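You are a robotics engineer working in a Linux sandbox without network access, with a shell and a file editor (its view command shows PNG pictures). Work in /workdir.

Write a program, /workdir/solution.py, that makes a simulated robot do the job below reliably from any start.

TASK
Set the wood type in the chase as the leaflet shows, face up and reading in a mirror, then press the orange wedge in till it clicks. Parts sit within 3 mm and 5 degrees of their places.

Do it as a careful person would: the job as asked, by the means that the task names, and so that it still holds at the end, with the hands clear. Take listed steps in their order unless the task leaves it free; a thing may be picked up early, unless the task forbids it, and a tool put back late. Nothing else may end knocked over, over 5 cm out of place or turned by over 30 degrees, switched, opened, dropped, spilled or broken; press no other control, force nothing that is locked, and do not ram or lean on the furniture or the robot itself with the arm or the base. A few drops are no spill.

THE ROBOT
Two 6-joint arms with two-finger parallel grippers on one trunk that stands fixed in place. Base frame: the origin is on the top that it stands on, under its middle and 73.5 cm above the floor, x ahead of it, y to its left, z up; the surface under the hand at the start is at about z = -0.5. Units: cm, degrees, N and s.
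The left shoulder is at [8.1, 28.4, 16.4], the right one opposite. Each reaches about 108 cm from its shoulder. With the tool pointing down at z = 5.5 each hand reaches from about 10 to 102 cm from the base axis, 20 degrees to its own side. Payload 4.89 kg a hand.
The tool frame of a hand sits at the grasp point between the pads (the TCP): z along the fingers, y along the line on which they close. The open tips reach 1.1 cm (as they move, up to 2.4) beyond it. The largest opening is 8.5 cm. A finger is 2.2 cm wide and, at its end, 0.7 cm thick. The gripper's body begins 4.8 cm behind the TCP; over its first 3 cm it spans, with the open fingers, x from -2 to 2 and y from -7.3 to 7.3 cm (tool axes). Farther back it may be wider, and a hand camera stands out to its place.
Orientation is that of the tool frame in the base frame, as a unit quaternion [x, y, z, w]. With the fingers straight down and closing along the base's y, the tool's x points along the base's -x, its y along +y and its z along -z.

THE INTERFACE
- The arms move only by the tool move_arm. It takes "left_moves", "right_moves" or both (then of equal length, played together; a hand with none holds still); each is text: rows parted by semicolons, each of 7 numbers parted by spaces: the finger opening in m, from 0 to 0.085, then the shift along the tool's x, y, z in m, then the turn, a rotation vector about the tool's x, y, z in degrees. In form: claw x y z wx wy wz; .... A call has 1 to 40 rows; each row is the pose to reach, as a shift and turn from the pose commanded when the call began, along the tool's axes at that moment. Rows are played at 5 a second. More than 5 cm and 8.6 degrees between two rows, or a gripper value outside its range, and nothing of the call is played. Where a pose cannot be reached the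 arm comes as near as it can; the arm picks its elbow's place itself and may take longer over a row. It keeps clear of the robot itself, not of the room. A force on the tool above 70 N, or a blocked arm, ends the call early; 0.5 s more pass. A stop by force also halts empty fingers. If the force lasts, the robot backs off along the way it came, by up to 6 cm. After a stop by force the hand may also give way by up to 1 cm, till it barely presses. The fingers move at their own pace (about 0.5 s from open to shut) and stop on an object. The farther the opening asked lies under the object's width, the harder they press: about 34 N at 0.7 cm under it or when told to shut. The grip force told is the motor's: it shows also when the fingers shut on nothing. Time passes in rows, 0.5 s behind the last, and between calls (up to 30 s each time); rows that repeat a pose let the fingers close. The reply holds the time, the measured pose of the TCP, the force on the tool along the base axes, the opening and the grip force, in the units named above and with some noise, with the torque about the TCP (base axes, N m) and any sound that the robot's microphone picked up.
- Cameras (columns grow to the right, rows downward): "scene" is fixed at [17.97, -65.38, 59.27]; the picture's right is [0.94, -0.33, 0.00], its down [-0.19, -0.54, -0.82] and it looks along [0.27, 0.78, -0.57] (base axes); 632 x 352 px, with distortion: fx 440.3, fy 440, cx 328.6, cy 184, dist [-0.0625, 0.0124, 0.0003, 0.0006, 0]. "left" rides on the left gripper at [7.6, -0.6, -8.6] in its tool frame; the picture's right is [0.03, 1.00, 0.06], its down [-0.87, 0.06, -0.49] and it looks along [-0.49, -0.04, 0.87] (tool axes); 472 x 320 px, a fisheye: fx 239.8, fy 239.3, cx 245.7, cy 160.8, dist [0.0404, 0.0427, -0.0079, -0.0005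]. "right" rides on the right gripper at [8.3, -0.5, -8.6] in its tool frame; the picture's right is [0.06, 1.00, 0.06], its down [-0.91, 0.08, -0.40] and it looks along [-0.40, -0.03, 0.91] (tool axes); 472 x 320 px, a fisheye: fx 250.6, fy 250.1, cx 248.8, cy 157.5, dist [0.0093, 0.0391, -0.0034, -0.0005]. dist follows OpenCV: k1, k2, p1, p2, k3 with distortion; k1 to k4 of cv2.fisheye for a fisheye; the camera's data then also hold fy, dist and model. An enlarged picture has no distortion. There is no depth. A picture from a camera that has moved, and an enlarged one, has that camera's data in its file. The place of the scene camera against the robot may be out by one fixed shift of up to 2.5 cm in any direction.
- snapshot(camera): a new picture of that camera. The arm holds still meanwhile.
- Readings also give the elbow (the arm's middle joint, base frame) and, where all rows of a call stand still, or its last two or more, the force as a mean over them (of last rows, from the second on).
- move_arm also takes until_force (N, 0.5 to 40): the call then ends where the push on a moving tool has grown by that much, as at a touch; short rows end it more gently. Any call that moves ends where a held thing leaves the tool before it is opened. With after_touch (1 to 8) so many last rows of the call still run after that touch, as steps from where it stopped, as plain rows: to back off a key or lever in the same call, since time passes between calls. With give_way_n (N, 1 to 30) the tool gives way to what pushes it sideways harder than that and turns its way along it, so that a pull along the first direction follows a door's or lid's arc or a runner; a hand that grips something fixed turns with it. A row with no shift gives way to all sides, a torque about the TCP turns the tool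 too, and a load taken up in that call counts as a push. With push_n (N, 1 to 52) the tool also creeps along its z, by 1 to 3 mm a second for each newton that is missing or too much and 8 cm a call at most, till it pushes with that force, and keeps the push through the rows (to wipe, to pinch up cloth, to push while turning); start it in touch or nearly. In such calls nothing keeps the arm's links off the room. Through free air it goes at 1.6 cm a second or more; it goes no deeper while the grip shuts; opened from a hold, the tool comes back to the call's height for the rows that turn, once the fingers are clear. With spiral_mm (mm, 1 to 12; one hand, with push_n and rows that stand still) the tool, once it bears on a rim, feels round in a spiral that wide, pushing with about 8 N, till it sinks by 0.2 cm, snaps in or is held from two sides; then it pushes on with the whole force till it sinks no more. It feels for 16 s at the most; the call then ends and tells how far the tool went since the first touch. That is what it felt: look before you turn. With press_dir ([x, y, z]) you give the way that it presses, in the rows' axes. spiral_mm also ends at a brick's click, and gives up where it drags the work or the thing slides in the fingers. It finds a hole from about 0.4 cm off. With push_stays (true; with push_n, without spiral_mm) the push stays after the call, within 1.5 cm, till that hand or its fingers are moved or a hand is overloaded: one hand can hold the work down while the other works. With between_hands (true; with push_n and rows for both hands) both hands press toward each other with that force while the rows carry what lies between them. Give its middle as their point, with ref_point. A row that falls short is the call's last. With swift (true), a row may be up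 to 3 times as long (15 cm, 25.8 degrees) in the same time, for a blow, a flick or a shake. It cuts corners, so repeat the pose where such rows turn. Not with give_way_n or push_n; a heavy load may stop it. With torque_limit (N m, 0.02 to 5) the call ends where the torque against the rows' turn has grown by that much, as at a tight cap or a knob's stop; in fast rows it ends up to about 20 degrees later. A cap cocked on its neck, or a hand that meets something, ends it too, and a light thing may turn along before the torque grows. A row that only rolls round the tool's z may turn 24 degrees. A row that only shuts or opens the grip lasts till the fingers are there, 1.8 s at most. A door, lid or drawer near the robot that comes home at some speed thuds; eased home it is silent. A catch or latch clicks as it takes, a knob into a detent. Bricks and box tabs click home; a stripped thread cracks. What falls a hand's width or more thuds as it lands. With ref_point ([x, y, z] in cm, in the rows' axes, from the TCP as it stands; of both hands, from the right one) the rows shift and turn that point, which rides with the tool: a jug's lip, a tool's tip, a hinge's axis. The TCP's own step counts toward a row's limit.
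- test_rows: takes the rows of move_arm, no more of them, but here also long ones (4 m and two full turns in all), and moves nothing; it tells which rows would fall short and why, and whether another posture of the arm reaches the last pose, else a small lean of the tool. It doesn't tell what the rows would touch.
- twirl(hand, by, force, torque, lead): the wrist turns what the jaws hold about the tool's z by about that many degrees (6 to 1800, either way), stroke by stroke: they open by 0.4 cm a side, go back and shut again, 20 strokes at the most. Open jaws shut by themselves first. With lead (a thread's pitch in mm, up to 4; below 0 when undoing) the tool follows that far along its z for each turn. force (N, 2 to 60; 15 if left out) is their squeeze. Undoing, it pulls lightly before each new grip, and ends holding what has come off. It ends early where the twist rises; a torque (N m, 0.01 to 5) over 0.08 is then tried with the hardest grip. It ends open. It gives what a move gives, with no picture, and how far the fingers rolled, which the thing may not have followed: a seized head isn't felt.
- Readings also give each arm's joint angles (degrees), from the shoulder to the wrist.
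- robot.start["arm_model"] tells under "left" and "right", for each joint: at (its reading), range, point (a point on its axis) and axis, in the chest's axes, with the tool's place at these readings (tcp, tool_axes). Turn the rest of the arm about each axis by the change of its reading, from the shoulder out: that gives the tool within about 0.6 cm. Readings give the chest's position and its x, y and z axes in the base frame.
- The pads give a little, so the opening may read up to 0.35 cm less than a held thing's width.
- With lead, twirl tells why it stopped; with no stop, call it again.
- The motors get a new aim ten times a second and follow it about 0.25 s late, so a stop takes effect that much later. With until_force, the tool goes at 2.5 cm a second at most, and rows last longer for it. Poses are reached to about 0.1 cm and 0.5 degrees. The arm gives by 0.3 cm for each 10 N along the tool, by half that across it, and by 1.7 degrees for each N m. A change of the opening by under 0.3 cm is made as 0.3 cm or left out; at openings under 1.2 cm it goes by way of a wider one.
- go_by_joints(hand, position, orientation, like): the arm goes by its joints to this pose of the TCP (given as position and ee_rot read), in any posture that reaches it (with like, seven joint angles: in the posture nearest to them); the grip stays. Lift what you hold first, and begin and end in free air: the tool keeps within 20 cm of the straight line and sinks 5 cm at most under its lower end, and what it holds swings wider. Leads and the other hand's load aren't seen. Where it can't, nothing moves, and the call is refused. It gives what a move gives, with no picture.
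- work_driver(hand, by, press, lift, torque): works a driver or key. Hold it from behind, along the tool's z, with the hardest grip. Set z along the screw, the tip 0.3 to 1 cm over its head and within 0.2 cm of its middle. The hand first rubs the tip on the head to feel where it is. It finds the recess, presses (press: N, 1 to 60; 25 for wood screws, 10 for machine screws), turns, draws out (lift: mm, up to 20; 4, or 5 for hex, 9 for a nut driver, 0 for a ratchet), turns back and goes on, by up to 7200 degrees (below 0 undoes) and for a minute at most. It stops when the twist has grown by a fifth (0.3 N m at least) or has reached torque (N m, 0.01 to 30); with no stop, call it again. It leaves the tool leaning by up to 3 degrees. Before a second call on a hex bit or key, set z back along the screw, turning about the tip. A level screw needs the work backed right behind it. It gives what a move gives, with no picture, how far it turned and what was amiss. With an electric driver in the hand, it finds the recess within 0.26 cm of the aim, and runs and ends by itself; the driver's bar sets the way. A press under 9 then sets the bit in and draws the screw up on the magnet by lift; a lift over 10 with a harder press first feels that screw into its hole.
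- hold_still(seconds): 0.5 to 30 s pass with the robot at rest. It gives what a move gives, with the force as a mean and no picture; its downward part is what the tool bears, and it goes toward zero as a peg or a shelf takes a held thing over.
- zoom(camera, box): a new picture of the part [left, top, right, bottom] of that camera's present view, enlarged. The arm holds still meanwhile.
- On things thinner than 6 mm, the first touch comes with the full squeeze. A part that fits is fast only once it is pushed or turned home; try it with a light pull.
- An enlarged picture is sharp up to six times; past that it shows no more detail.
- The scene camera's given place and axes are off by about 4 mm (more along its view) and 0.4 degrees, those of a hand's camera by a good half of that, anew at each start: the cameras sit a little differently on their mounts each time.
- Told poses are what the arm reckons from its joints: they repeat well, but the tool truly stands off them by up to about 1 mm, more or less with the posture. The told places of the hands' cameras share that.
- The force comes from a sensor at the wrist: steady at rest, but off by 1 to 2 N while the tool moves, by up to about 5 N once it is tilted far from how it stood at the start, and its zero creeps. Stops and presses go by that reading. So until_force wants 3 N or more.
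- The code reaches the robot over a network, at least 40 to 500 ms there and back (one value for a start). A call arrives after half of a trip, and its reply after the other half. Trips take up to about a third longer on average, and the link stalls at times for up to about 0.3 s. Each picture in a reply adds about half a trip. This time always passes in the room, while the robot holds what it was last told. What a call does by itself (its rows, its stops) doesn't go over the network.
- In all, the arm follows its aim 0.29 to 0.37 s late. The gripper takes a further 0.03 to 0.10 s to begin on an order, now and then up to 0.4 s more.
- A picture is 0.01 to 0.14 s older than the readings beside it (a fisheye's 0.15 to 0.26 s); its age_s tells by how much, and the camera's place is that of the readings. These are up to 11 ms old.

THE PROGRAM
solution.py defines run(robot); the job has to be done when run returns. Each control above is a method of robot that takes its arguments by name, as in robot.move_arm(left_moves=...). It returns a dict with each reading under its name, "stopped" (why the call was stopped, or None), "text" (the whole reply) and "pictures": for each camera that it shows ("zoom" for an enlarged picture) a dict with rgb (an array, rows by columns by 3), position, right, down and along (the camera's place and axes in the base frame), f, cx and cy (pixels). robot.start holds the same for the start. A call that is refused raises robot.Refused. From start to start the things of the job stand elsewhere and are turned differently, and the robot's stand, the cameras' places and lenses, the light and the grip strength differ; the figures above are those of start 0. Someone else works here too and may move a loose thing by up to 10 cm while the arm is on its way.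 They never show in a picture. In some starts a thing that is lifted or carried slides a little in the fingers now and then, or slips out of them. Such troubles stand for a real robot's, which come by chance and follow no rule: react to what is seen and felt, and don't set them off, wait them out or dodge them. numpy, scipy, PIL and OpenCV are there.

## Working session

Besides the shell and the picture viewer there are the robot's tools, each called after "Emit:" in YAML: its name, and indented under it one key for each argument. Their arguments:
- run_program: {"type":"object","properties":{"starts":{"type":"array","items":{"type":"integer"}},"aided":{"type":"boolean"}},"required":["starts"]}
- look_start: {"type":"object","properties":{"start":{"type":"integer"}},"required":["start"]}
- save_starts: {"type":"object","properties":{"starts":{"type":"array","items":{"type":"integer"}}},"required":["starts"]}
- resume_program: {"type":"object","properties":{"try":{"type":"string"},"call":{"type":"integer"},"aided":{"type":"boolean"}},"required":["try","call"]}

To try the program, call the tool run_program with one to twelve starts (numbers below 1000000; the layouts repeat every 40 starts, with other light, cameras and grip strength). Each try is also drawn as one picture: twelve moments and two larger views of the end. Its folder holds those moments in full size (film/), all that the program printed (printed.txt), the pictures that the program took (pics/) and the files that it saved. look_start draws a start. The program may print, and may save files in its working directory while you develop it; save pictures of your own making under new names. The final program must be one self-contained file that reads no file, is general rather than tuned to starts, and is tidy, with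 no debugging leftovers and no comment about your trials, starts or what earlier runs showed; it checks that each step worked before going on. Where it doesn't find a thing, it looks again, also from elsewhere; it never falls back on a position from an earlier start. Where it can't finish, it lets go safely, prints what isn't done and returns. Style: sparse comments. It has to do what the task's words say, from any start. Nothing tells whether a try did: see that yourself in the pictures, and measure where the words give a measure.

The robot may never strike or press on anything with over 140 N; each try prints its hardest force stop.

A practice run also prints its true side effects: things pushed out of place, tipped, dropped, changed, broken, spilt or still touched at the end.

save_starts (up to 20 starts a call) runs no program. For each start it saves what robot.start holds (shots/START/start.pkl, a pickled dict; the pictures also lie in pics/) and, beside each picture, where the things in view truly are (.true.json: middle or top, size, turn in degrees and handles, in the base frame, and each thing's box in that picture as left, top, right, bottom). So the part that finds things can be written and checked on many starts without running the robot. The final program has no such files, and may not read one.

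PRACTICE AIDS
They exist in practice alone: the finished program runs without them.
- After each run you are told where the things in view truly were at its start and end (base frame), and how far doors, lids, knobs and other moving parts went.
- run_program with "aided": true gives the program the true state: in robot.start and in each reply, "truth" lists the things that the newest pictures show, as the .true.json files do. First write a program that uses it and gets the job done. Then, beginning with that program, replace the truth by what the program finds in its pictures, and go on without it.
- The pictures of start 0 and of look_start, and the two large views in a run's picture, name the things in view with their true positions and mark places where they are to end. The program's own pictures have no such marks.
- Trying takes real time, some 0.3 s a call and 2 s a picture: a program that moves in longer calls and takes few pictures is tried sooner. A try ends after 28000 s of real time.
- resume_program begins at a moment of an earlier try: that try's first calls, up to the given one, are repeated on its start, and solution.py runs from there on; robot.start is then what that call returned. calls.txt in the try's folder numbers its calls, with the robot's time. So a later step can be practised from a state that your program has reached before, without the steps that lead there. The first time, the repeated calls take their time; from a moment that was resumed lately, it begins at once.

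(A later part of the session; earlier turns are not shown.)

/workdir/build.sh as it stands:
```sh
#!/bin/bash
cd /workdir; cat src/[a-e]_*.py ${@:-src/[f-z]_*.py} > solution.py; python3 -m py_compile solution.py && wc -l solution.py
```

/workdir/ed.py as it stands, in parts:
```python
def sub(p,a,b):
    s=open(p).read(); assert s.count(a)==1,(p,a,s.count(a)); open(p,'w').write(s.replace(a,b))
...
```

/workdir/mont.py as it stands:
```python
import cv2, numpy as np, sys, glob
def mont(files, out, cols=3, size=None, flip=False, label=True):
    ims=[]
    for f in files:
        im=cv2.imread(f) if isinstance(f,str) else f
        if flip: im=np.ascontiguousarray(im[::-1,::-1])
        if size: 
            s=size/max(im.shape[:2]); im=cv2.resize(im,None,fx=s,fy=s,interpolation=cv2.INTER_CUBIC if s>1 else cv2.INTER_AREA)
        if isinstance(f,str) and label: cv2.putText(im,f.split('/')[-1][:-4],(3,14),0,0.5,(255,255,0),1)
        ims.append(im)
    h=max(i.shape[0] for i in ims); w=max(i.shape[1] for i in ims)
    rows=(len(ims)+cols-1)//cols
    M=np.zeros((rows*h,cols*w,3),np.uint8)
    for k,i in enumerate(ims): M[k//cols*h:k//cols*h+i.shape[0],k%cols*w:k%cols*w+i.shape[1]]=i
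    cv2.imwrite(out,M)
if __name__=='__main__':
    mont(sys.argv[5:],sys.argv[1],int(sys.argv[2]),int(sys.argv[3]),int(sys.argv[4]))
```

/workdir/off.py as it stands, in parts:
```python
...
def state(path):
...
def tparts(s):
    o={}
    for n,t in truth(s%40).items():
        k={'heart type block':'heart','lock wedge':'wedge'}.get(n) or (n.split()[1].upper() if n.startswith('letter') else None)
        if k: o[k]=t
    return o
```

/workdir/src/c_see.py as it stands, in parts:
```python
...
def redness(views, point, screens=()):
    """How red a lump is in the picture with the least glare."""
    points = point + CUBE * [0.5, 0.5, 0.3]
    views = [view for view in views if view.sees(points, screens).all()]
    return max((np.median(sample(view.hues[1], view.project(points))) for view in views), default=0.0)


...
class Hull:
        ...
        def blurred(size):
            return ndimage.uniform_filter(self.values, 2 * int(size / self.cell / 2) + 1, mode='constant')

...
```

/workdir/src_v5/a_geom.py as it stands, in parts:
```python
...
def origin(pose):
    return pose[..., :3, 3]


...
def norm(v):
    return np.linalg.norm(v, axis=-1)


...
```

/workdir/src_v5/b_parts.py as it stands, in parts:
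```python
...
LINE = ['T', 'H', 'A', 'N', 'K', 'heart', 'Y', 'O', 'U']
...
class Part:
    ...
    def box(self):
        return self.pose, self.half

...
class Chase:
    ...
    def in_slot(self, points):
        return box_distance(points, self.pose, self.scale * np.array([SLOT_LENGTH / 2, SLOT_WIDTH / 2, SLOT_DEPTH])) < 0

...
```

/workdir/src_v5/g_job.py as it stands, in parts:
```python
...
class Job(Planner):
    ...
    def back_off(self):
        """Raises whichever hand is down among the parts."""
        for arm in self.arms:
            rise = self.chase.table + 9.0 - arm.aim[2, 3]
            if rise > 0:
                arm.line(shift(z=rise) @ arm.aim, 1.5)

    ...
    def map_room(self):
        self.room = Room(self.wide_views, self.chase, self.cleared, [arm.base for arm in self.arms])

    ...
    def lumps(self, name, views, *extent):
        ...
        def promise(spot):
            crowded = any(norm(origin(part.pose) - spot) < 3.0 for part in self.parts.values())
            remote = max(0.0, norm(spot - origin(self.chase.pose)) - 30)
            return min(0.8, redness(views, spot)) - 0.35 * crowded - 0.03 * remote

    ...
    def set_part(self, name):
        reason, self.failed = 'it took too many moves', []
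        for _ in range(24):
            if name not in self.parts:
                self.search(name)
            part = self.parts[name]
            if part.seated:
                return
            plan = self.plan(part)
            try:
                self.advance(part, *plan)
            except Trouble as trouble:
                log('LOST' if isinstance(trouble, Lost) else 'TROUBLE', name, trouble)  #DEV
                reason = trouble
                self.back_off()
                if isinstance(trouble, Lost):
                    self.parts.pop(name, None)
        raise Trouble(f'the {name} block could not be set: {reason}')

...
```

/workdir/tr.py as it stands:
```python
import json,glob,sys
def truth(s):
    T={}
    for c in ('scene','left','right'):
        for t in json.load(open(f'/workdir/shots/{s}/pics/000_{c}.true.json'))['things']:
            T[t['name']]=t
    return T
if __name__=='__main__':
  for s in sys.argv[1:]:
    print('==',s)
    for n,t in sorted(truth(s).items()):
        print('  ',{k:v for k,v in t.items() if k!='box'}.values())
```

```bash
cd /workdir && cat src/c_see.py
```

```text
# ---------------------------------------------------------------- pictures

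RIM_TINT = np.float32([-0.5, 1.0, 0.0])
INK_TINT = np.float32([0.0, 1.0, -0.5])
MOUNT_PLAY = [0.25, 0.25, 0.5, 0.25, 0.25, 0.25]
REDDER_THAN_WOOD = 0.6
ON_TABLE = [0.2, 0.2, 0.1, 0.01, 0.01, 4.0]


class View:
    """A picture of a hand's camera."""

    def __init__(self, data, side, screens=()):
        self.rgb = cv2.GaussianBlur(data['rgb'].astype(np.float32), (0, 0), 0.8)
        self.side, self.screens = side, list(screens)
        self.told = frame(data['position'], np.transpose([data['right'], data['down'], data['along']]))
        self.focal = np.array([data['f'], data.get('fy', data['f'])])
        self.centre = np.array([data['cx'], data['cy']])
        self.fisheye = data['dist'] if data.get('model') == 'fisheye' else None
        self.size = np.array(self.rgb.shape[1::-1])
        self.mount(np.eye(4))

    def mount(self, correction):
        """Corrects how the camera sits on the hand."""
        pose = self.told @ correction
        self.eye, self.inverse = origin(pose), inv(pose)
        return self

    def project(self, points):
        q = carry(self.inverse, points)
        xy = q[..., :2] / np.maximum(q[..., 2:], 1e-3)
        if self.fisheye is not None:
            angle = np.minimum(np.arctan(norm(xy)), 1.4)[..., None]
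            xy = unit(xy) * angle * np.polyval([*self.fisheye[::-1], 1.0], angle ** 2)
        return xy * self.focal + self.centre

    def shows(self, points, margin=3):
        pixels = self.project(points)
        return np.all((pixels >= margin) & (pixels <= self.size - 1 - margin), axis=-1)

    def sees(self, points, screens=()):
        """Which points are in the picture and behind neither the fingers nor these boxes."""
        return self.shows(points, 6) & ~hidden(self.eye, points, self.screens + list(screens))

    def resolution(self, point):
        """Pixels per cm."""
        return self.focal[0] / norm(point - self.eye)

    def smooth(self, point, blur):
        return cv2.GaussianBlur(self.rgb, (0, 0), max(0.3, blur * self.resolution(point)))

    def normals(self, points, directions):
        along = unit(self.project(points + 0.05 * directions) - self.project(points))
        return along[..., ::-1] * [-1, 1]

    def logs(self):
        return np.log(cv2.GaussianBlur(self.rgb, (0, 0), 0.9) + 8.0)

    def hues(self):
        """How much brighter, redder and yellower than the green table each pixel is."""
        logs = self.logs()
        values = np.stack([logs[..., 1], logs[..., 0] - logs[..., 1], logs[..., 1] - logs[..., 2]])
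        green = values[2] - 3 * values[1]
        return values - np.median(values[:, green > np.percentile(green, 75)], axis=1)[:, None, None]


def sample(image, pixels):
    flat = np.clip(pixels, -9, 9999).reshape(-1, 2).astype(np.float32)
    rows = np.resize(flat, (len(flat) // 1000 + 1, 1000, 2))
    values = cv2.remap(image, rows, None, cv2.INTER_LINEAR, borderMode=cv2.BORDER_REPLICATE)
    return values.reshape(-1, *image.shape[2:])[:len(flat)].reshape(pixels.shape[:-1] + image.shape[2:])


def disc(radius):
    return (norm(lattice(around(radius, 1), around(radius, 1))) <= radius + 0.01).astype(np.uint8)


def tinted(colours, tint):
    return np.sqrt(colours + 10.0) if tint is None else (colours @ tint)[..., None] / 16


def edge_support(view, part, poses, chosen, tolerance):
    """For each pose, how clearly (0 to 1) the picture shows the chosen edge points of a part."""
    middle = origin(poses).mean(0)
    image = tinted(view.smooth(middle, tolerance / 2), None)
    facing = part.facing(poses, view.eye)
    chosen = chosen & facing.any(0)
    points, directions = part.edges(poses, chosen)
    pixels = view.project(points)
    across = view.normals(points, directions) * max(1.2, tolerance * view.resolution(middle))
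    near, far = (norm(sample(image, pixels + k * across) - sample(image, pixels - k * across)) for k in (1, 2.2))
    clarity = near / (near + 0.8) * near / np.maximum(far, near + 1e-6) * view.shows(points)
    return np.sum(clarity * facing[:, chosen], 1) / (facing[:, chosen].sum(1) + 1)


def find_edges(view, points, directions, reach, tint=None):
    """The strongest edge near each point: its pixel, its normal and a weight (which turns pixels into cm)."""
    middle = points.mean(0)
    resolution = view.resolution(middle)
    image = tinted(view.smooth(middle, reach / 12), tint)
    pixels, normals = view.project(points), view.normals(points, directions)
    offsets = np.linspace(-1, 1, 33) * max(3.0, reach * resolution)
    line = pixels[:, None] + offsets[:, None] * normals[:, None]
    across = normals[:, None] * max(1.0, reach * resolution / 10)
    along = normals[:, None, ::-1] * [1, -1] * 0.06 * resolution
    change = sum(sample(image, line + across + k * along) - sample(image, line - across + k * along) for k in (-1, 0, 1))
    change = change.reshape(len(points), len(offsets), -1) / 3
    strength = norm(change) if tint is None else np.maximum(change[..., 0], 0.0)
    best = np.argmax(strength * (1 - 0.5 * np.linspace(-1, 1, 33) ** 2), axis=1)
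    window = np.abs(np.arange(33) - best[:, None]) <= 4
    peak = strength[np.arange(len(points)), best]
    mass = np.maximum(strength - 0.7 * peak[:, None], 0.0) * window + 1e-9
    offset = mass @ offsets / mass.sum(1)
    weight = peak / (peak + 0.5) * (np.abs(best - 16) < 16) * view.shows(points, 5)
    return pixels + offset[:, None] * normals, normals, weight / resolution


def fit(arrange, priors, reaches, tint=None):
    """Finds the corrections (zero at first, of about the priors' size) that lay model edges on picture edges.

    arrange(corrections) gives a list of (view, points, directions) in the base frame.
    Returns the corrections and the share of the points that then lie on an edge.
    """
    priors = np.array(priors, float)
    values = np.zeros(len(priors))

    def residuals(x):
        miss = np.concatenate([np.sum((view.project(points) - pixels) * normals, -1) * weights
                               for (view, points, _), (pixels, normals, weights) in zip(arrange(x * priors), found)])
        return np.concatenate([8 * reach * np.sign(miss) * np.sqrt(np.log1p((6 * miss / reach) ** 2)), x])

    for reach in reaches:
        found = [find_edges(*item, reach, tint) for item in arrange(values * priors)]
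        values = least_squares(residuals, values, max_nfev=12).x
    on_edge = []
    for (view, points, _), (pixels, normals, weights) in zip(arrange(values * priors), found):
        resolution = view.resolution(points.mean(0))
        miss = np.abs(np.sum((view.project(points) - pixels) * normals, -1))
        on_edge.append((miss < max(1.0, 0.04 * resolution)) & (weights * resolution > 0.35))
    return values * priors, np.mean(np.concatenate(on_edge))


def fit_part(views, part, guesses, priors, screens=(), tries=1):
    """The part's pose, from the best few of the guesses, and its share of matching edge points.

    The priors tell how freely it may shift along and turn about a guess's own axes.
    """
    def visible(view, pose):
        return view.sees(part.edges(pose, slice(None))[0], screens)

    def arrange(step):
        return [(view, *part.edges(guess @ nudge(step), chosen)) for view, chosen in sights]

    best = guesses[len(guesses) // 2], 0.0
    promise = sum(edge_support(view, part, guesses, visible(view, best[0]), 0.1) for view in views)
    for _ in range(min(tries, len(guesses))):
        guess = guesses[np.argmax(promise)]
        promise[alike(guess, guesses, 0.2, 7)] = -1.0
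        sights = [(view, visible(view, guess) & part.facing(guess, view.eye)) for view in views]
        sights = [(view, chosen) for view, chosen in sights if chosen.sum() > 20]
        if sights:
            step, support = fit(arrange, priors, (0.2, 0.12, 0.1))
            if support > best[1]:
                best = guess @ nudge(step), support
    return best


def glyph_templates(scale, cell):
    """Each letter block's top at every 10 degrees: masks, and patterns of zero mean and unit length."""
    size, fine = 2 * int(2.0 * scale / cell) + 1, 4
    keys, masks, patterns = [], [], []
    for name, angle in itertools.product(GLYPHS, range(0, 360, 10)):
        top = rectangle(WIDTHS[name] / 2 - 0.03, LENGTH / 2 - 0.03, 0.0)[:, :2]
        layers = []
        for polygons in ([top], [top] + GLYPHS[name]):
            canvas = np.zeros((size * fine, size * fine), np.uint8)
            corners = [np.array(p) @ turn('z', angle)[:2, :2].T * scale / cell * fine + (size * fine - 1) / 2
                       for p in polygons]
            cv2.fillPoly(canvas, [np.round(c[:, ::-1] * 16).astype(np.int32) for c in corners], 1, shift=4)
            layers.append(cv2.resize(canvas.astype(np.float32), (size, size), interpolation=cv2.INTER_AREA).ravel())
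        mask = (layers[0] > 0.7).astype(np.float32)
        keys.append((name, angle))
        masks.append(mask / mask.sum())
        patterns.append(unit(mask * (layers[1] - layers[1] @ masks[-1])) / np.sqrt(mask.sum()))
    return size, keys, np.transpose(masks), np.transpose(patterns).astype(np.float32)


class Reader:
    """Reads the letters."""
    CELL = 0.16

    def __init__(self, chase):
        self.chase = chase
        self.size, self.keys, self.masks, self.patterns = glyph_templates(chase.scale, self.CELL)

    def plan_view(self, view, height):
        """The picture laid on a level plane, with the plane's points and where it is valid."""
        coarse = lattice(np.arange(-6, 85, 2.0), np.arange(-70, 105, 2.0), [self.chase.table + height])[:, :, 0]
        seen = coarse[view.shows(coarse) & (unit(view.eye - coarse)[..., 2] > 0.5)]
        seen = seen if len(seen) else coarse[0, :1]
        low, high = seen.min(0) - 2, seen.max(0) + 2
        points = lattice(*(np.arange(low[k], high[k], self.CELL) for k in (0, 1)), seen[:1, 2])[:, :, 0]
        colours = sample(view.smooth(np.median(seen, 0), self.CELL / 3), view.project(points))
        return colours, points, cv2.erode(view.shows(points).astype(np.uint8), disc(1.3 / self.CELL)) > 0

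    def correlate(self, patches):
        patches = patches.reshape(-1, self.size ** 2)
        variance = patches ** 2 @ self.masks - (patches @ self.masks) ** 2
        return patches @ self.patterns / np.sqrt(np.maximum(variance, 0) + 4)

    def match(self, view, part, pose):
        """How well the picture shows the block's letter if it has this pose; None where its face is turned away."""
        span = around(self.CELL * (self.size // 2), self.CELL)
        face = carry(pose, lattice(span, span, [part.half[2] + RELIEF / 2]))
        if unit(view.eye - origin(pose)) @ pose[:3, 2] < 0.25:
            return None
        ink = sample(view.smooth(origin(pose), self.CELL / 4), view.project(face)) @ INK_TINT
        return float(self.correlate(ink)[0, self.keys.index((part.name, 0))])

    def letters(self, view):
        """The blocks that show their letter, each with a score."""
        scale = self.chase.scale
        colours, points, valid = self.plan_view(view, scale * (HEIGHT + RELIEF / 2))
        ink = colours @ INK_TINT
        mean = cv2.blur(colours, (15, 15))
        spread = np.sqrt(np.maximum(cv2.blur(ink ** 2, (11, 11)) - cv2.blur(ink, (11, 11)) ** 2, 0))
        woody = (mean[..., 0] > 0.9 * mean[..., 1]) & (mean[..., 0] > mean[..., 2])
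        cells = np.argwhere(valid & woody & (spread > 0.05 * mean[..., 1] + 1))
        windows = np.lib.stride_tricks.sliding_window_view(np.pad(ink, self.size // 2, 'edge'), (self.size,) * 2)
        best, which = np.zeros(ink.shape, np.float32), np.zeros(ink.shape, int)
        for start in range(0, len(cells), 4000):
            index = tuple(cells[start:start + 4000].T)
            scores = self.correlate(windows[index])
            best[index], which[index] = scores.max(1), scores.argmax(1)
        found = []
        for cell in map(tuple, np.argwhere((best > 0.68) & (best == cv2.dilate(best, disc(2.0 / self.CELL))))):
            name, angle = self.keys[which[cell]]
            if name == 'heart' and colours[cell][0] < 1.25 * colours[cell][1]:
                continue
            part = Part(name, scale)
            guess = shift(*points[cell][:2], self.chase.table + part.half[2]) @ turn('z', angle + around(4, 2))
            part.pose, support = fit_part([view], part, guess, ON_TABLE)
            part.score = float(best[cell] + support) / 2
            found.append(part)
        return [part for part in found if part.score > 0.64]


def redness(views, point, screens=()):
    """How red a lump is in the picture with the least glare."""
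    points = point + CUBE * [0.5, 0.5, 0.3]
    views = [view for view in views if view.sees(points, screens).all()]
    return max((np.median(sample(view.hues[1], view.project(points))) for view in views), default=0.0)


def likeness(view, chase, point):
    """How much (0 to 1) each pixel has a part's colour: redder than the table, yellower than the chase, not dark grey."""
    bright, red, yellow = view.hues
    off_chase = np.ones_like(red)
    for pose, half in chase.boxes():
        corners = np.clip(view.project(carry(pose, CUBE * half)), -9999, 9999).astype(np.int32)
        cv2.fillConvexPoly(off_chase, cv2.convexHull(corners), 0.0)
    share = np.clip((red - 0.08) / 0.08, 0, 1) * np.clip((yellow + 0.3 - 0.3 * red) / 0.15, off_chase, 1)
    share *= (bright > -0.6) | (view.logs() @ [1, 0, -1] > 0.3)
    share = cv2.morphologyEx(share, cv2.MORPH_OPEN, disc(2))
    holes, _ = ndimage.label(cv2.morphologyEx(share, cv2.MORPH_CLOSE, disc(0.2 * view.resolution(point))) < 0.5)
    share[(np.bincount(holes.ravel())[holes] < 4.5 * view.resolution(point) ** 2) & (holes > 0) & (bright > -1.3)] = 1.0
    return cv2.morphologyEx(share, cv2.MORPH_CLOSE, disc(0.45 * view.resolution(point)))


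class Hull:
    """The space between two corners where the pictures agree on a part's colour and nothing known stands."""

    def __init__(self, views, chase, low, high, cell, is_free):
        self.low, self.cell = np.array(low), cell
        self.points = lattice(*(np.arange(a, b, cell) for a, b in zip(low, high)))
        points = self.points.reshape(-1, 3)
        total, count = np.zeros(len(points)), np.zeros(len(points))
        for view in views:
            seen = np.flatnonzero(view.shows(points))
            seen = seen[view.sees(points[seen])]
            if len(seen):
                total[seen] += sample(likeness(view, chase, points[seen].mean(0)), view.project(points[seen]))
                count[seen] += 1
        values = (total / (count + 0.1)) ** 2
        values[values > 0.01] *= is_free(points[values > 0.01])
        self.values = values.reshape(self.points.shape[:3])

    def lumps(self):
        """The middles of lumps of a part's size, the most distinct first."""
        def blurred(size):
            return ndimage.uniform_filter(self.values, 2 * int(size / self.cell / 2) + 1, mode='constant')

        core = blurred(1.9)
        merit = core - 1.5 * blurred(5.5)
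        peaks = (core > 0.15) & (merit > 0.1) & (merit == ndimage.maximum_filter(merit, int(4.0 / self.cell)))
        return self.points[peaks][np.argsort(-merit[peaks])]

    def holds(self, part, poses):
        """How much of the part lies inside, at each of these poses."""
        points = carry(poses, CUBE * (part.half - 0.15))
        return ndimage.map_coordinates(self.values, np.moveaxis(points - self.low, -1, 0) / self.cell, order=1).mean(-1)


def find_pose(views, part, hull, reader, screens):
    """Fits a part that may lie any way round in the hull. Returns how well edges and letter match, the pose and a score."""
    def merit(poses, tolerance):
        edges = np.mean([edge_support(view, part, poses, frame_edges, tolerance) for view in views], axis=0)
        return edges + hull.holds(part, poses)

    def letter_score(pose):
        matches = [reader.match(view, part, pose) for view in views] if part.name in GLYPHS else []
        return max([match for match in matches if match is not None], default=0.4)

    def fits_near(middle, spread):
        poses = frame(middle + random.normal(0, spread, (60000, 3)), Rotation.random(60000, random).as_matrix())
        poses = poses[np.argsort(-hull.holds(part, poses))[:4000]]
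        for tolerance, kept in ((0.25, 300), (0.18, 100), (0.12, 40)):
            poses = np.repeat(poses[np.argsort(-merit(poses, tolerance))[:kept]], 12, axis=0)
            poses = poses @ nudge(tolerance * random.normal(0, [0.4, 0.4, 0.4, 18, 18, 18], (len(poses), 6)))
        poses = poses[np.argsort(-merit(poses, 0.1))]
        for _ in range(3):
            for guess in poses[0] @ same_box if len(poses) else []:
                pose, support = fit_part(views, part, guess[None], [0.2] * 3 + [5] * 3, screens)
                yield support + letter_score(pose), pose, support * min(1.0, 0.4 + hull.holds(part, pose))
            poses = poses[np.abs(poses[:, :3, :3].swapaxes(1, 2) @ poses[:1, :3, :3]).max(1).min(1) < 0.98]

    random = np.random.default_rng(0)
    frame_edges = (edge_model(part.name)[3][:, 0] == 1) & (np.arange(len(edge_model(part.name)[0])) % 3 == 1)
    quarter_turns = Rotation.create_group('O').as_matrix()
    same_box = frame(rotation=quarter_turns[np.abs(np.abs(quarter_turns) @ part.half - part.half).max(1) < 0.2])
    best = 0.0, None, 0.0
    for lump, spread in zip(hull.lumps(), (0.3, 0.5)):
        if best[2] < 0.7:
            best = max(best, *fits_near(lump, spread), key=lambda entry: entry[0])
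    for spread in (0.3, 0.5):
        if 0.28 < best[2] < 0.7:
            best = max(best, *fits_near(origin(best[1]), spread), key=lambda entry: entry[0])
    return best


def spot_chase(view):
    """A score and a rough pose for the chase in a wide picture: a pale rim round a red floor."""
    cell, rims, guesses = 0.35, {}, []
    for scale in (0.92, 0.97, 1.02, 1.08):
        x, y = np.abs(np.moveaxis(lattice(around(12.6, cell / scale), around(3.2, cell / scale)), -1, 0))
        outside = np.maximum(x - SLOT_LENGTH / 2, y - SLOT_WIDTH / 2)
        rims[scale] = np.clip((RAIL / 2 - np.abs(outside - RAIL / 2)) / cell + 0.5, 0, 1).astype(np.float32)
    for angle in range(0, 180, 2):
        plane = shift(35, 20, RIM_HEIGHT - 0.5) @ turn('z', angle)
        points = carry(plane, lattice(around(70, cell), around(45, cell), [0.0])[:, :, 0])
        colours = sample(view.rgb, view.project(points)) * view.shows(points)[..., None]
        pale = (colours[..., 1] + 8) / (colours[..., 0] + 8) + np.log(colours[..., 1] + 8) / 4
        for scale, rim in rims.items():
            score = cv2.matchTemplate(pale.astype(np.float32), rim, cv2.TM_CCOEFF_NORMED)
            row, column = np.unravel_index(np.argmax(score), score.shape)
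            middle = points[row + rim.shape[0] // 2, column + rim.shape[1] // 2]
            guesses.append((float(score[row, column]), frame(middle) @ turn('z', angle)))
    return max(guesses, key=lambda guess: guess[0])


def find_ends(pose, view):
    """The chase whose slot ends where the pale rim first crosses the x axis of this pose."""
    along = np.multiply.outer([1, -1], np.arange(7.0, 14.0, 0.05))
    strips = carry(pose, lattice(along.ravel(), around(0.6, 0.2), [0.0]).reshape(*along.shape, -1, 3))
    colours = sample(view.rgb, view.project(strips)).mean(2) + 8
    pale = np.maximum.accumulate(np.minimum(colours[..., 1] / colours[..., 0], 0.9), axis=1)
    ends = along[[0, 1], 3 + np.argmax(pale[:, 6:] - pale[:, :-6], axis=1)]
    return Chase(pose @ shift(ends.mean()), (ends[0] - ends[1]) / SLOT_LENGTH)


def fit_chase(chase, views, reaches, priors, mounts=None):
    """Refines the chase (x, y, z, turn, scale) and, if given, how each camera sits on its hand.

    It allows for the bright rim's bloom and for told poses that drift sideways as the hand rises above the slot.
    """
    points, directions = chase.outline()
    inward = np.cross(UP, directions)
    sides = sorted({view.side for view in views}) if mounts is not None else []

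    def unpack(values):
        moved = Chase(chase.pose @ shift(*values[:3]) @ turn('z', values[3]), chase.scale + values[4])
        return moved, {side: nudge(values[8 + 6 * k:14 + 6 * k]) for k, side in enumerate(sides)}

    def arrange(values):
        moved, corrections = unpack(values)
        items = []
        for view, keep in zip(views, in_view):
            bloom = values[5] / view.resolution(origin(chase.pose))
            drift = np.r_[values[6:8], 0.0] * (view.told[2, 3] - chase.pose[2, 3] - 13.0) * bool(sides)
            placed = carry(moved.pose, moved.scale * points[keep] + bloom * inward[keep] + drift)
            items.append((view.mount(corrections[view.side]) if sides else view, placed,
                          directions[keep] @ moved.pose[:3, :3].T))
        return items

    guessed = carry(chase.pose, chase.scale * points)
    in_view = [view.shows(guessed, 12) & view.sees(guessed) for view in views]
    if min(keep.sum() for keep in in_view) < 4:
        return chase, 0.0
    values, support = fit(arrange, [*priors, 1.0, 0.005, 0.005, *MOUNT_PLAY * len(sides)], reaches, RIM_TINT)
    moved, corrections = unpack(values)
    fit_chase.values = values  #DEV
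    if sides:
        mounts.update(corrections)
    return moved, support


def arrow_evidence(chase, view):
    """Positive where the yellow arrow lies on the rail at the +x end, negative at the other."""
    def yellowness(sign):
        shaft = lattice(np.linspace(8.7, 10.2, 8), -SLOT_WIDTH / 2 - np.array([0.45, 0.55, 0.65]), [0.0])[:, :, 0]
        spots = [carry(chase.pose, chase.scale * shaft * [sign, sign * rail, 1]) for rail in (1, -1)]
        if not view.shows(np.array(spots)).all():
            return 0.0
        arrow, plain = (sample(view.rgb, view.project(spot)) @ [0.5, 0.5, -1] for spot in spots)
        return max(0.0, np.median(arrow.max(1)) - np.median(plain.max(1)))

    return yellowness(1) - yellowness(-1)
```

```bash
cd /workdir && ./build.sh && cat off.py && cat t27.py && ls stock | wc -l && ls stock | tr '\n' ' '
```

```text
1791 solution.py
import glob,pickle,time,sys,json
exec(''.join(open(f).read() for f in sorted(glob.glob('/workdir/src/[a-z]_*.py'))))
from tr import truth
from mont import mont
np.set_printoptions(legacy='1.25',suppress=True,precision=2,linewidth=170)
def mk(cls,d):
    o=cls.__new__(cls); o.__dict__.update(d); return o
def unview(d):
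    v=mk(View,d); v.rgb=cv2.imdecode(d['rgb'],1).astype(np.float32); return v
def state(path):
    s=pickle.load(open(path,'rb'))
    j=mk(Job,dict(failed=[],wide_views=[],tiles=[],cleared=[],daring=s['daring']))
    j.chase=s['chase'] and mk(Chase,s['chase'])
    j.reader=j.chase and Reader(j.chase)
    j.arms=[mk(Arm,a) for a in s['arms']]
    for a in j.arms: a.lens=unview(a.lens)
    j.setter=s['setter'] and j.arms[s['setter']=='right']
    j.parts={n:mk(Part,p) for n,p in s['parts'].items()}
    j.room=r=s['room'] and mk(Room,s['room'])
    if r:
        r.cells = lattice(r.CORNER[0] + np.arange(130), r.CORNER[1] + np.arange(220), [r.table])[:, :, 0]
        r.field = ndimage.distance_transform_edt(np.arange(1, 46) > r.heights[..., None])
    s['views']=[unview(v) for v in s['views']]
    if s.get('grip'): s['grip']=mk(Grip,s['grip'])
    return j,s
def draw(view,items,size=None):
    im=np.ascontiguousarray(np.clip(view.rgb,0,255).astype(np.uint8)[...,::-1])
    for pts in items:
        for u in view.project(pts): cv2.circle(im,tuple(np.round(np.clip(u,-999,999)*16).astype(int)),14,(255,255,0),-1,cv2.LINE_AA,4)
    return im
def big(view,items,centre,radius,size=520,gain=1.0):
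    r=radius*view.resolution(centre); c=view.project(centre); k=size/2/r
    M=np.array([[k,0,size/2-k*c[0]],[0,k,size/2-k*c[1]]])
    im=cv2.warpAffine(np.clip(view.rgb*gain,0,255).astype(np.uint8)[...,::-1],M,(size,size),flags=cv2.INTER_CUBIC)
    for pts,col in zip(items,((255,255,0),(255,0,255),(0,255,255))):
        for u in view.project(pts): cv2.circle(im,tuple(np.round(np.clip((u-c)*k+size/2,-999,999)*16).astype(int)),22,col,-1,cv2.LINE_AA,4)
    return im
def tparts(s):
    o={}
    for n,t in truth(s%40).items():
        k={'heart type block':'heart','lock wedge':'wedge'}.get(n) or (n.split()[1].upper() if n.startswith('letter') else None)
        if k: o[k]=t
    return o
from off import *
for f in sorted(glob.glob('stock/*.pkl'),key=lambda f:int(f[6:-4])):
    n=int(f[6:-4]); 
    if sys.argv[1:] and str(n) not in sys.argv[1:]: continue
    j,s=state(f); T=tparts(n); V=[v for v in s['views'] if v.fisheye is None]
    j.wide_views=[v for v in s['views'] if v.fisheye is not None]; j.cleared=[p.box() for p in j.parts.values()]; j.map_room()
    j.parts={k:p for k,p in j.parts.items() if k in LINE or redness(V,origin(p.pose))<0.6}
    lumps=j.lumps('wedge',V,origin(j.chase.pose),42.0,0.5,2.0)
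    def nm(p): return ([k for k,t in T.items() if norm(p[:2]-t['centre'][:2])<2.2]+['?'])[0]
    print(n,([nm(p) for p in lumps]+['wedge']).index('wedge'),len(lumps),[k for k in LINE if k not in j.parts] or '',end='; ')
40
0.pkl 1.pkl 10.pkl 11.pkl 12.pkl 13.pkl 14.pkl 15.pkl 16.pkl 17.pkl 18.pkl 19.pkl 2.pkl 20.pkl 21.pkl 22.pkl 23.pkl 24.pkl 25.pkl 26.pkl 27.pkl 28.pkl 29.pkl 3.pkl 30.pkl 31.pkl 32.pkl 33.pkl 34.pkl 35.pkl 36.pkl 37.pkl 38.pkl 39.pkl 4.pkl 5.pkl 6.pkl 7.pkl 8.pkl 9.pkl 
```

View /workdir/runs/032_start142/film.png

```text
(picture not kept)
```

```bash
cd /workdir && cp runs/032_start142/01_stock.pkl keep/142_stock.pkl 2>/dev/null; cat > t70.py <<'E'
from off import *
for f in sys.argv[1:]:
    n=int(f.split('start')[1].split('/')[0])
    j,s=state(f); T=tparts(n); V=[v for v in s['views'] if v.fisheye is None]
    j.wide_views=[v for v in s['views'] if v.fisheye is not None]; j.cleared=[p.box() for p in j.parts.values()]; j.map_room()
    j.parts={k:p for k,p in j.parts.items() if k in LINE or redness(V,origin(p.pose))<0.6}
    lumps=j.lumps('wedge',V,origin(j.chase.pose),42.0,0.5,2.0)
    def nm(p): return ([k for k,t in T.items() if norm(p[:2]-t['centre'][:2])<2.2]+['?'])[0]
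    print(n,[(nm(p),np.round(p,1).tolist(),round(float(redness(V,p)),2),bool(j.chase.in_slot(p[None])[0])) for p in lumps[:6]])
E
python3 t70.py runs/032_start142/01_stock.pkl; sed -n 1,153p src/b_parts.py | sed -n 60,153p
```

```text
142 [('?', [31.6, 20.3, 1.0], 0.8, True), ('?', [29.1, 10.8, 1.5], 0.83, True), ('?', [29.1, 10.8, 1.0], 0.83, True), ('?', [29.6, 17.8, 1.5], 0.88, True), ('?', [29.6, 17.8, 1.0], 0.9, True), ('?', [31.6, 20.3, 1.5], 0.72, True)]
    return [np.array(column) for column in zip(*rows)]


def half_size(name):
    return np.array([WIDTHS[name], LENGTH, WEDGE_HEIGHT if name == 'wedge' else HEIGHT]) / 2


@functools.lru_cache(maxsize=None)
def edge_model(name):
    """Edge points and directions, the normals of the two faces there, and how many of these must be seen (least, most).

    The shorter a normal, the more squarely its face must be seen to count.
    """
    x, y, z = half_size(name)
    levels = [rectangle(x, y, -z), rectangle(x, y, z)]
    if name == 'wedge':
        levels[:1] = [rectangle(x - CHAMFER[0], y - CHAMFER[1], -z), rectangle(x, y, CHAMFER[2] - z)]
    sides = [np.array([low[k - 1], low[k], high[k], high[k - 1]]) for low, high in zip(levels, levels[1:]) for k in range(4)]
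    creases = {}
    for face in sides + [levels[0][::-1], levels[-1]]:
        normal = unit(np.cross(face[1] - face[0], face[2] - face[1]))
        for a, b in ring(face):
            creases.setdefault(tuple(np.round(a + b, 3)), [a, b]).append(normal)
    edges = [(a, b, (m, n), (1, 2 if m @ n < 0.8 else 1)) for a, b, m, n in creases.values()]
    for polygon in GLYPHS.get(name, []):
        for a, b in ring(np.array([(*corner, z) for corner in polygon])):
            wall = 99 * unit(np.cross(b - a, UP))
            edges += [(a, b, (UP / 6, wall), (2, 2)), (a + RELIEF * UP, b + RELIEF * UP, (UP / 6, -wall), (2, 2))]
    return trace(edges, 0.22, 0.08)


class Part:
    """A type block or the wedge: x across its width, y to the letter's top, z out of its face."""

    def __init__(self, name, scale, pose=None):
        self.name, self.scale, self.pose = name, scale, pose
        self.score = 0.0
        self.seated = False

    @property
    def half(self):
        return self.scale * half_size(self.name)

    def box(self):
        return self.pose, self.half

    def rank(self):
        """How far to believe it against another reading of the same place."""
        return 2.0 if self.seated else self.score - 0.1 * (self.name in SPARES)

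    def half_height(self, pose):
        return np.abs(pose[..., 2, :3]) @ self.half

    def edges(self, poses, chosen):
        """The chosen edge points and their directions, at these poses."""
        points, directions = edge_model(self.name)[:2]
        return carry(poses, self.scale * points[chosen]), directions[chosen] @ np.swapaxes(poses[..., :3, :3], -1, -2)

    def facing(self, poses, eye):
        """Which edge points show toward an eye, at each of these poses."""
        points, _, normals, counts = edge_model(self.name)
        eyes = np.einsum('...ij,...i', poses[..., :3, :3], eye - origin(poses)) / self.scale
        count = sum(eyes @ normals[:, k].T - np.sum(points * normals[:, k], 1) > 0.06 * norm(eyes)[..., None] for k in (0, 1))
        return (counts[:, 0] <= count) & (count <= counts[:, 1])


class Chase:
    """Its frame lies in the middle of the slot at rim height; the line starts at +x, letters point to +y."""

    def __init__(self, pose, scale):
        self.pose, self.scale = pose, scale

    @property
    def table(self):
        return self.pose[2, 3] - RIM_HEIGHT * self.scale

    def outline(self):
        return trace(ring(rectangle(SLOT_LENGTH / 2, SLOT_WIDTH / 2, 0.0)), 0.25, 0.2)

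    def boxes(self):
        sizes = [(12.2, 2.75, RIM_HEIGHT), (12.5, 3.5, 0.85), (14.8, 1.2, 1.3)]
        return [(self.pose @ shift(z=self.scale * (z / 2 - RIM_HEIGHT)), self.scale * np.array([x, y, z / 2]))
                for x, y, z in sizes]

    def in_slot(self, points):
        return box_distance(points, self.pose, self.scale * np.array([SLOT_LENGTH / 2, SLOT_WIDTH / 2, SLOT_DEPTH])) < 0

    def seat(self, part):
        """A part's pose in the finished line."""
        if part.name == 'wedge':
            along = (SLOT_LENGTH + sum(WIDTHS[name] for name in LINE)) / 2
        else:
            along = sum(WIDTHS[name] for name in LINE[:LINE.index(part.name)]) + WIDTHS[part.name] / 2
        return self.pose @ shift(self.scale * (SLOT_LENGTH / 2 - along), 0.0, part.half[2] - self.scale * SLOT_DEPTH)
```

```bash
cd /workdir && cat ed.py && python3 - <<'E'
from ed import *
sub(G,"""            return min(0.8, redness(views, spot)) - 0.35 * crowded - 0.03 * remote""","""            return min(0.8, redness(views, spot)) - 0.35 * (crowded or self.chase.in_slot(spot)) - 0.03 * remote""")
sub(C,"""        merit = core - 1.5 * blurred(5.5)
""","""        tie_break = 1e-6 * self.points.sum(-1)
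        merit = core - 1.5 * blurred(5.5) - tie_break
""")
E
python3 t70.py runs/032_start142/01_stock.pkl; python3 t27.py
```

```text
def sub(p,a,b):
    s=open(p).read(); assert s.count(a)==1,(p,a,s.count(a)); open(p,'w').write(s.replace(a,b))
def between(p,a,b,new):
    s=open(p).read(); i=s.index(a); k=s.index(b,i) if b else len(s); open(p,'w').write(s[:i]+new+s[k:])
A,B,C,D,E,F,G=[f'/workdir/src/{n}.py' for n in 'a_geom b_parts c_see d_room e_arm f_plan g_job'.split()]
142 [('wedge', [38.1, 43.3, 1.0], 1.06, False), ('wedge', [38.1, 45.8, 0.5], 1.07, False), ('?', [34.1, 15.3, 1.0], 0.52, False), ('?', [27.1, 18.3, 1.0], 0.51, False), ('?', [26.1, 3.3, 1.0], 0.49, False), ('?', [33.1, 1.3, 1.0], 0.49, False)]
0 0 58 ; 1 0 36 ; 2 0 64 ; 3 0 49 ; 4 0 42 ; 5 0 59 ; 6 0 52 ; 7 0 40 ; 8 0 17 ; 9 0 44 ; 10 0 56 ; 11 0 44 ; 12 0 65 ; 13 0 68 ; 14 0 64 ; 15 0 44 ; 16 0 45 ; 17 0 61 ; 18 0 40 ; 19 0 54 ; 20 0 40 ; 21 0 54 ; 22 0 42 ; 23 0 44 ; 24 0 59 ; 25 0 51 ; 26 0 33 ; 27 0 48 ; 28 0 49 ; 29 0 59 ; 30 0 44 ; 31 0 67 ['N']; 32 0 72 ; 33 0 51 ; 34 0 46 ; 35 0 53 ; 36 0 55 ; 37 0 63 ; 38 0 67 ; 39 0 41 ; 
```

```bash
cd /workdir && python3 - <<'E'
from ed import *
sub(G,"""                reason = trouble
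                self.back_off()
""","""                print(f'The {name} block needs another try: {trouble}.')
                reason = trouble
                self.back_off()
""")
E
./build.sh && rm -rf src_v6 && cp -r src src_v6 && du -sh runs && df -h /workdir | tail -1
```

```text
1793 solution.py
3.4G	runs
/dev/vda        252G  6.1G   76G   8% /
```

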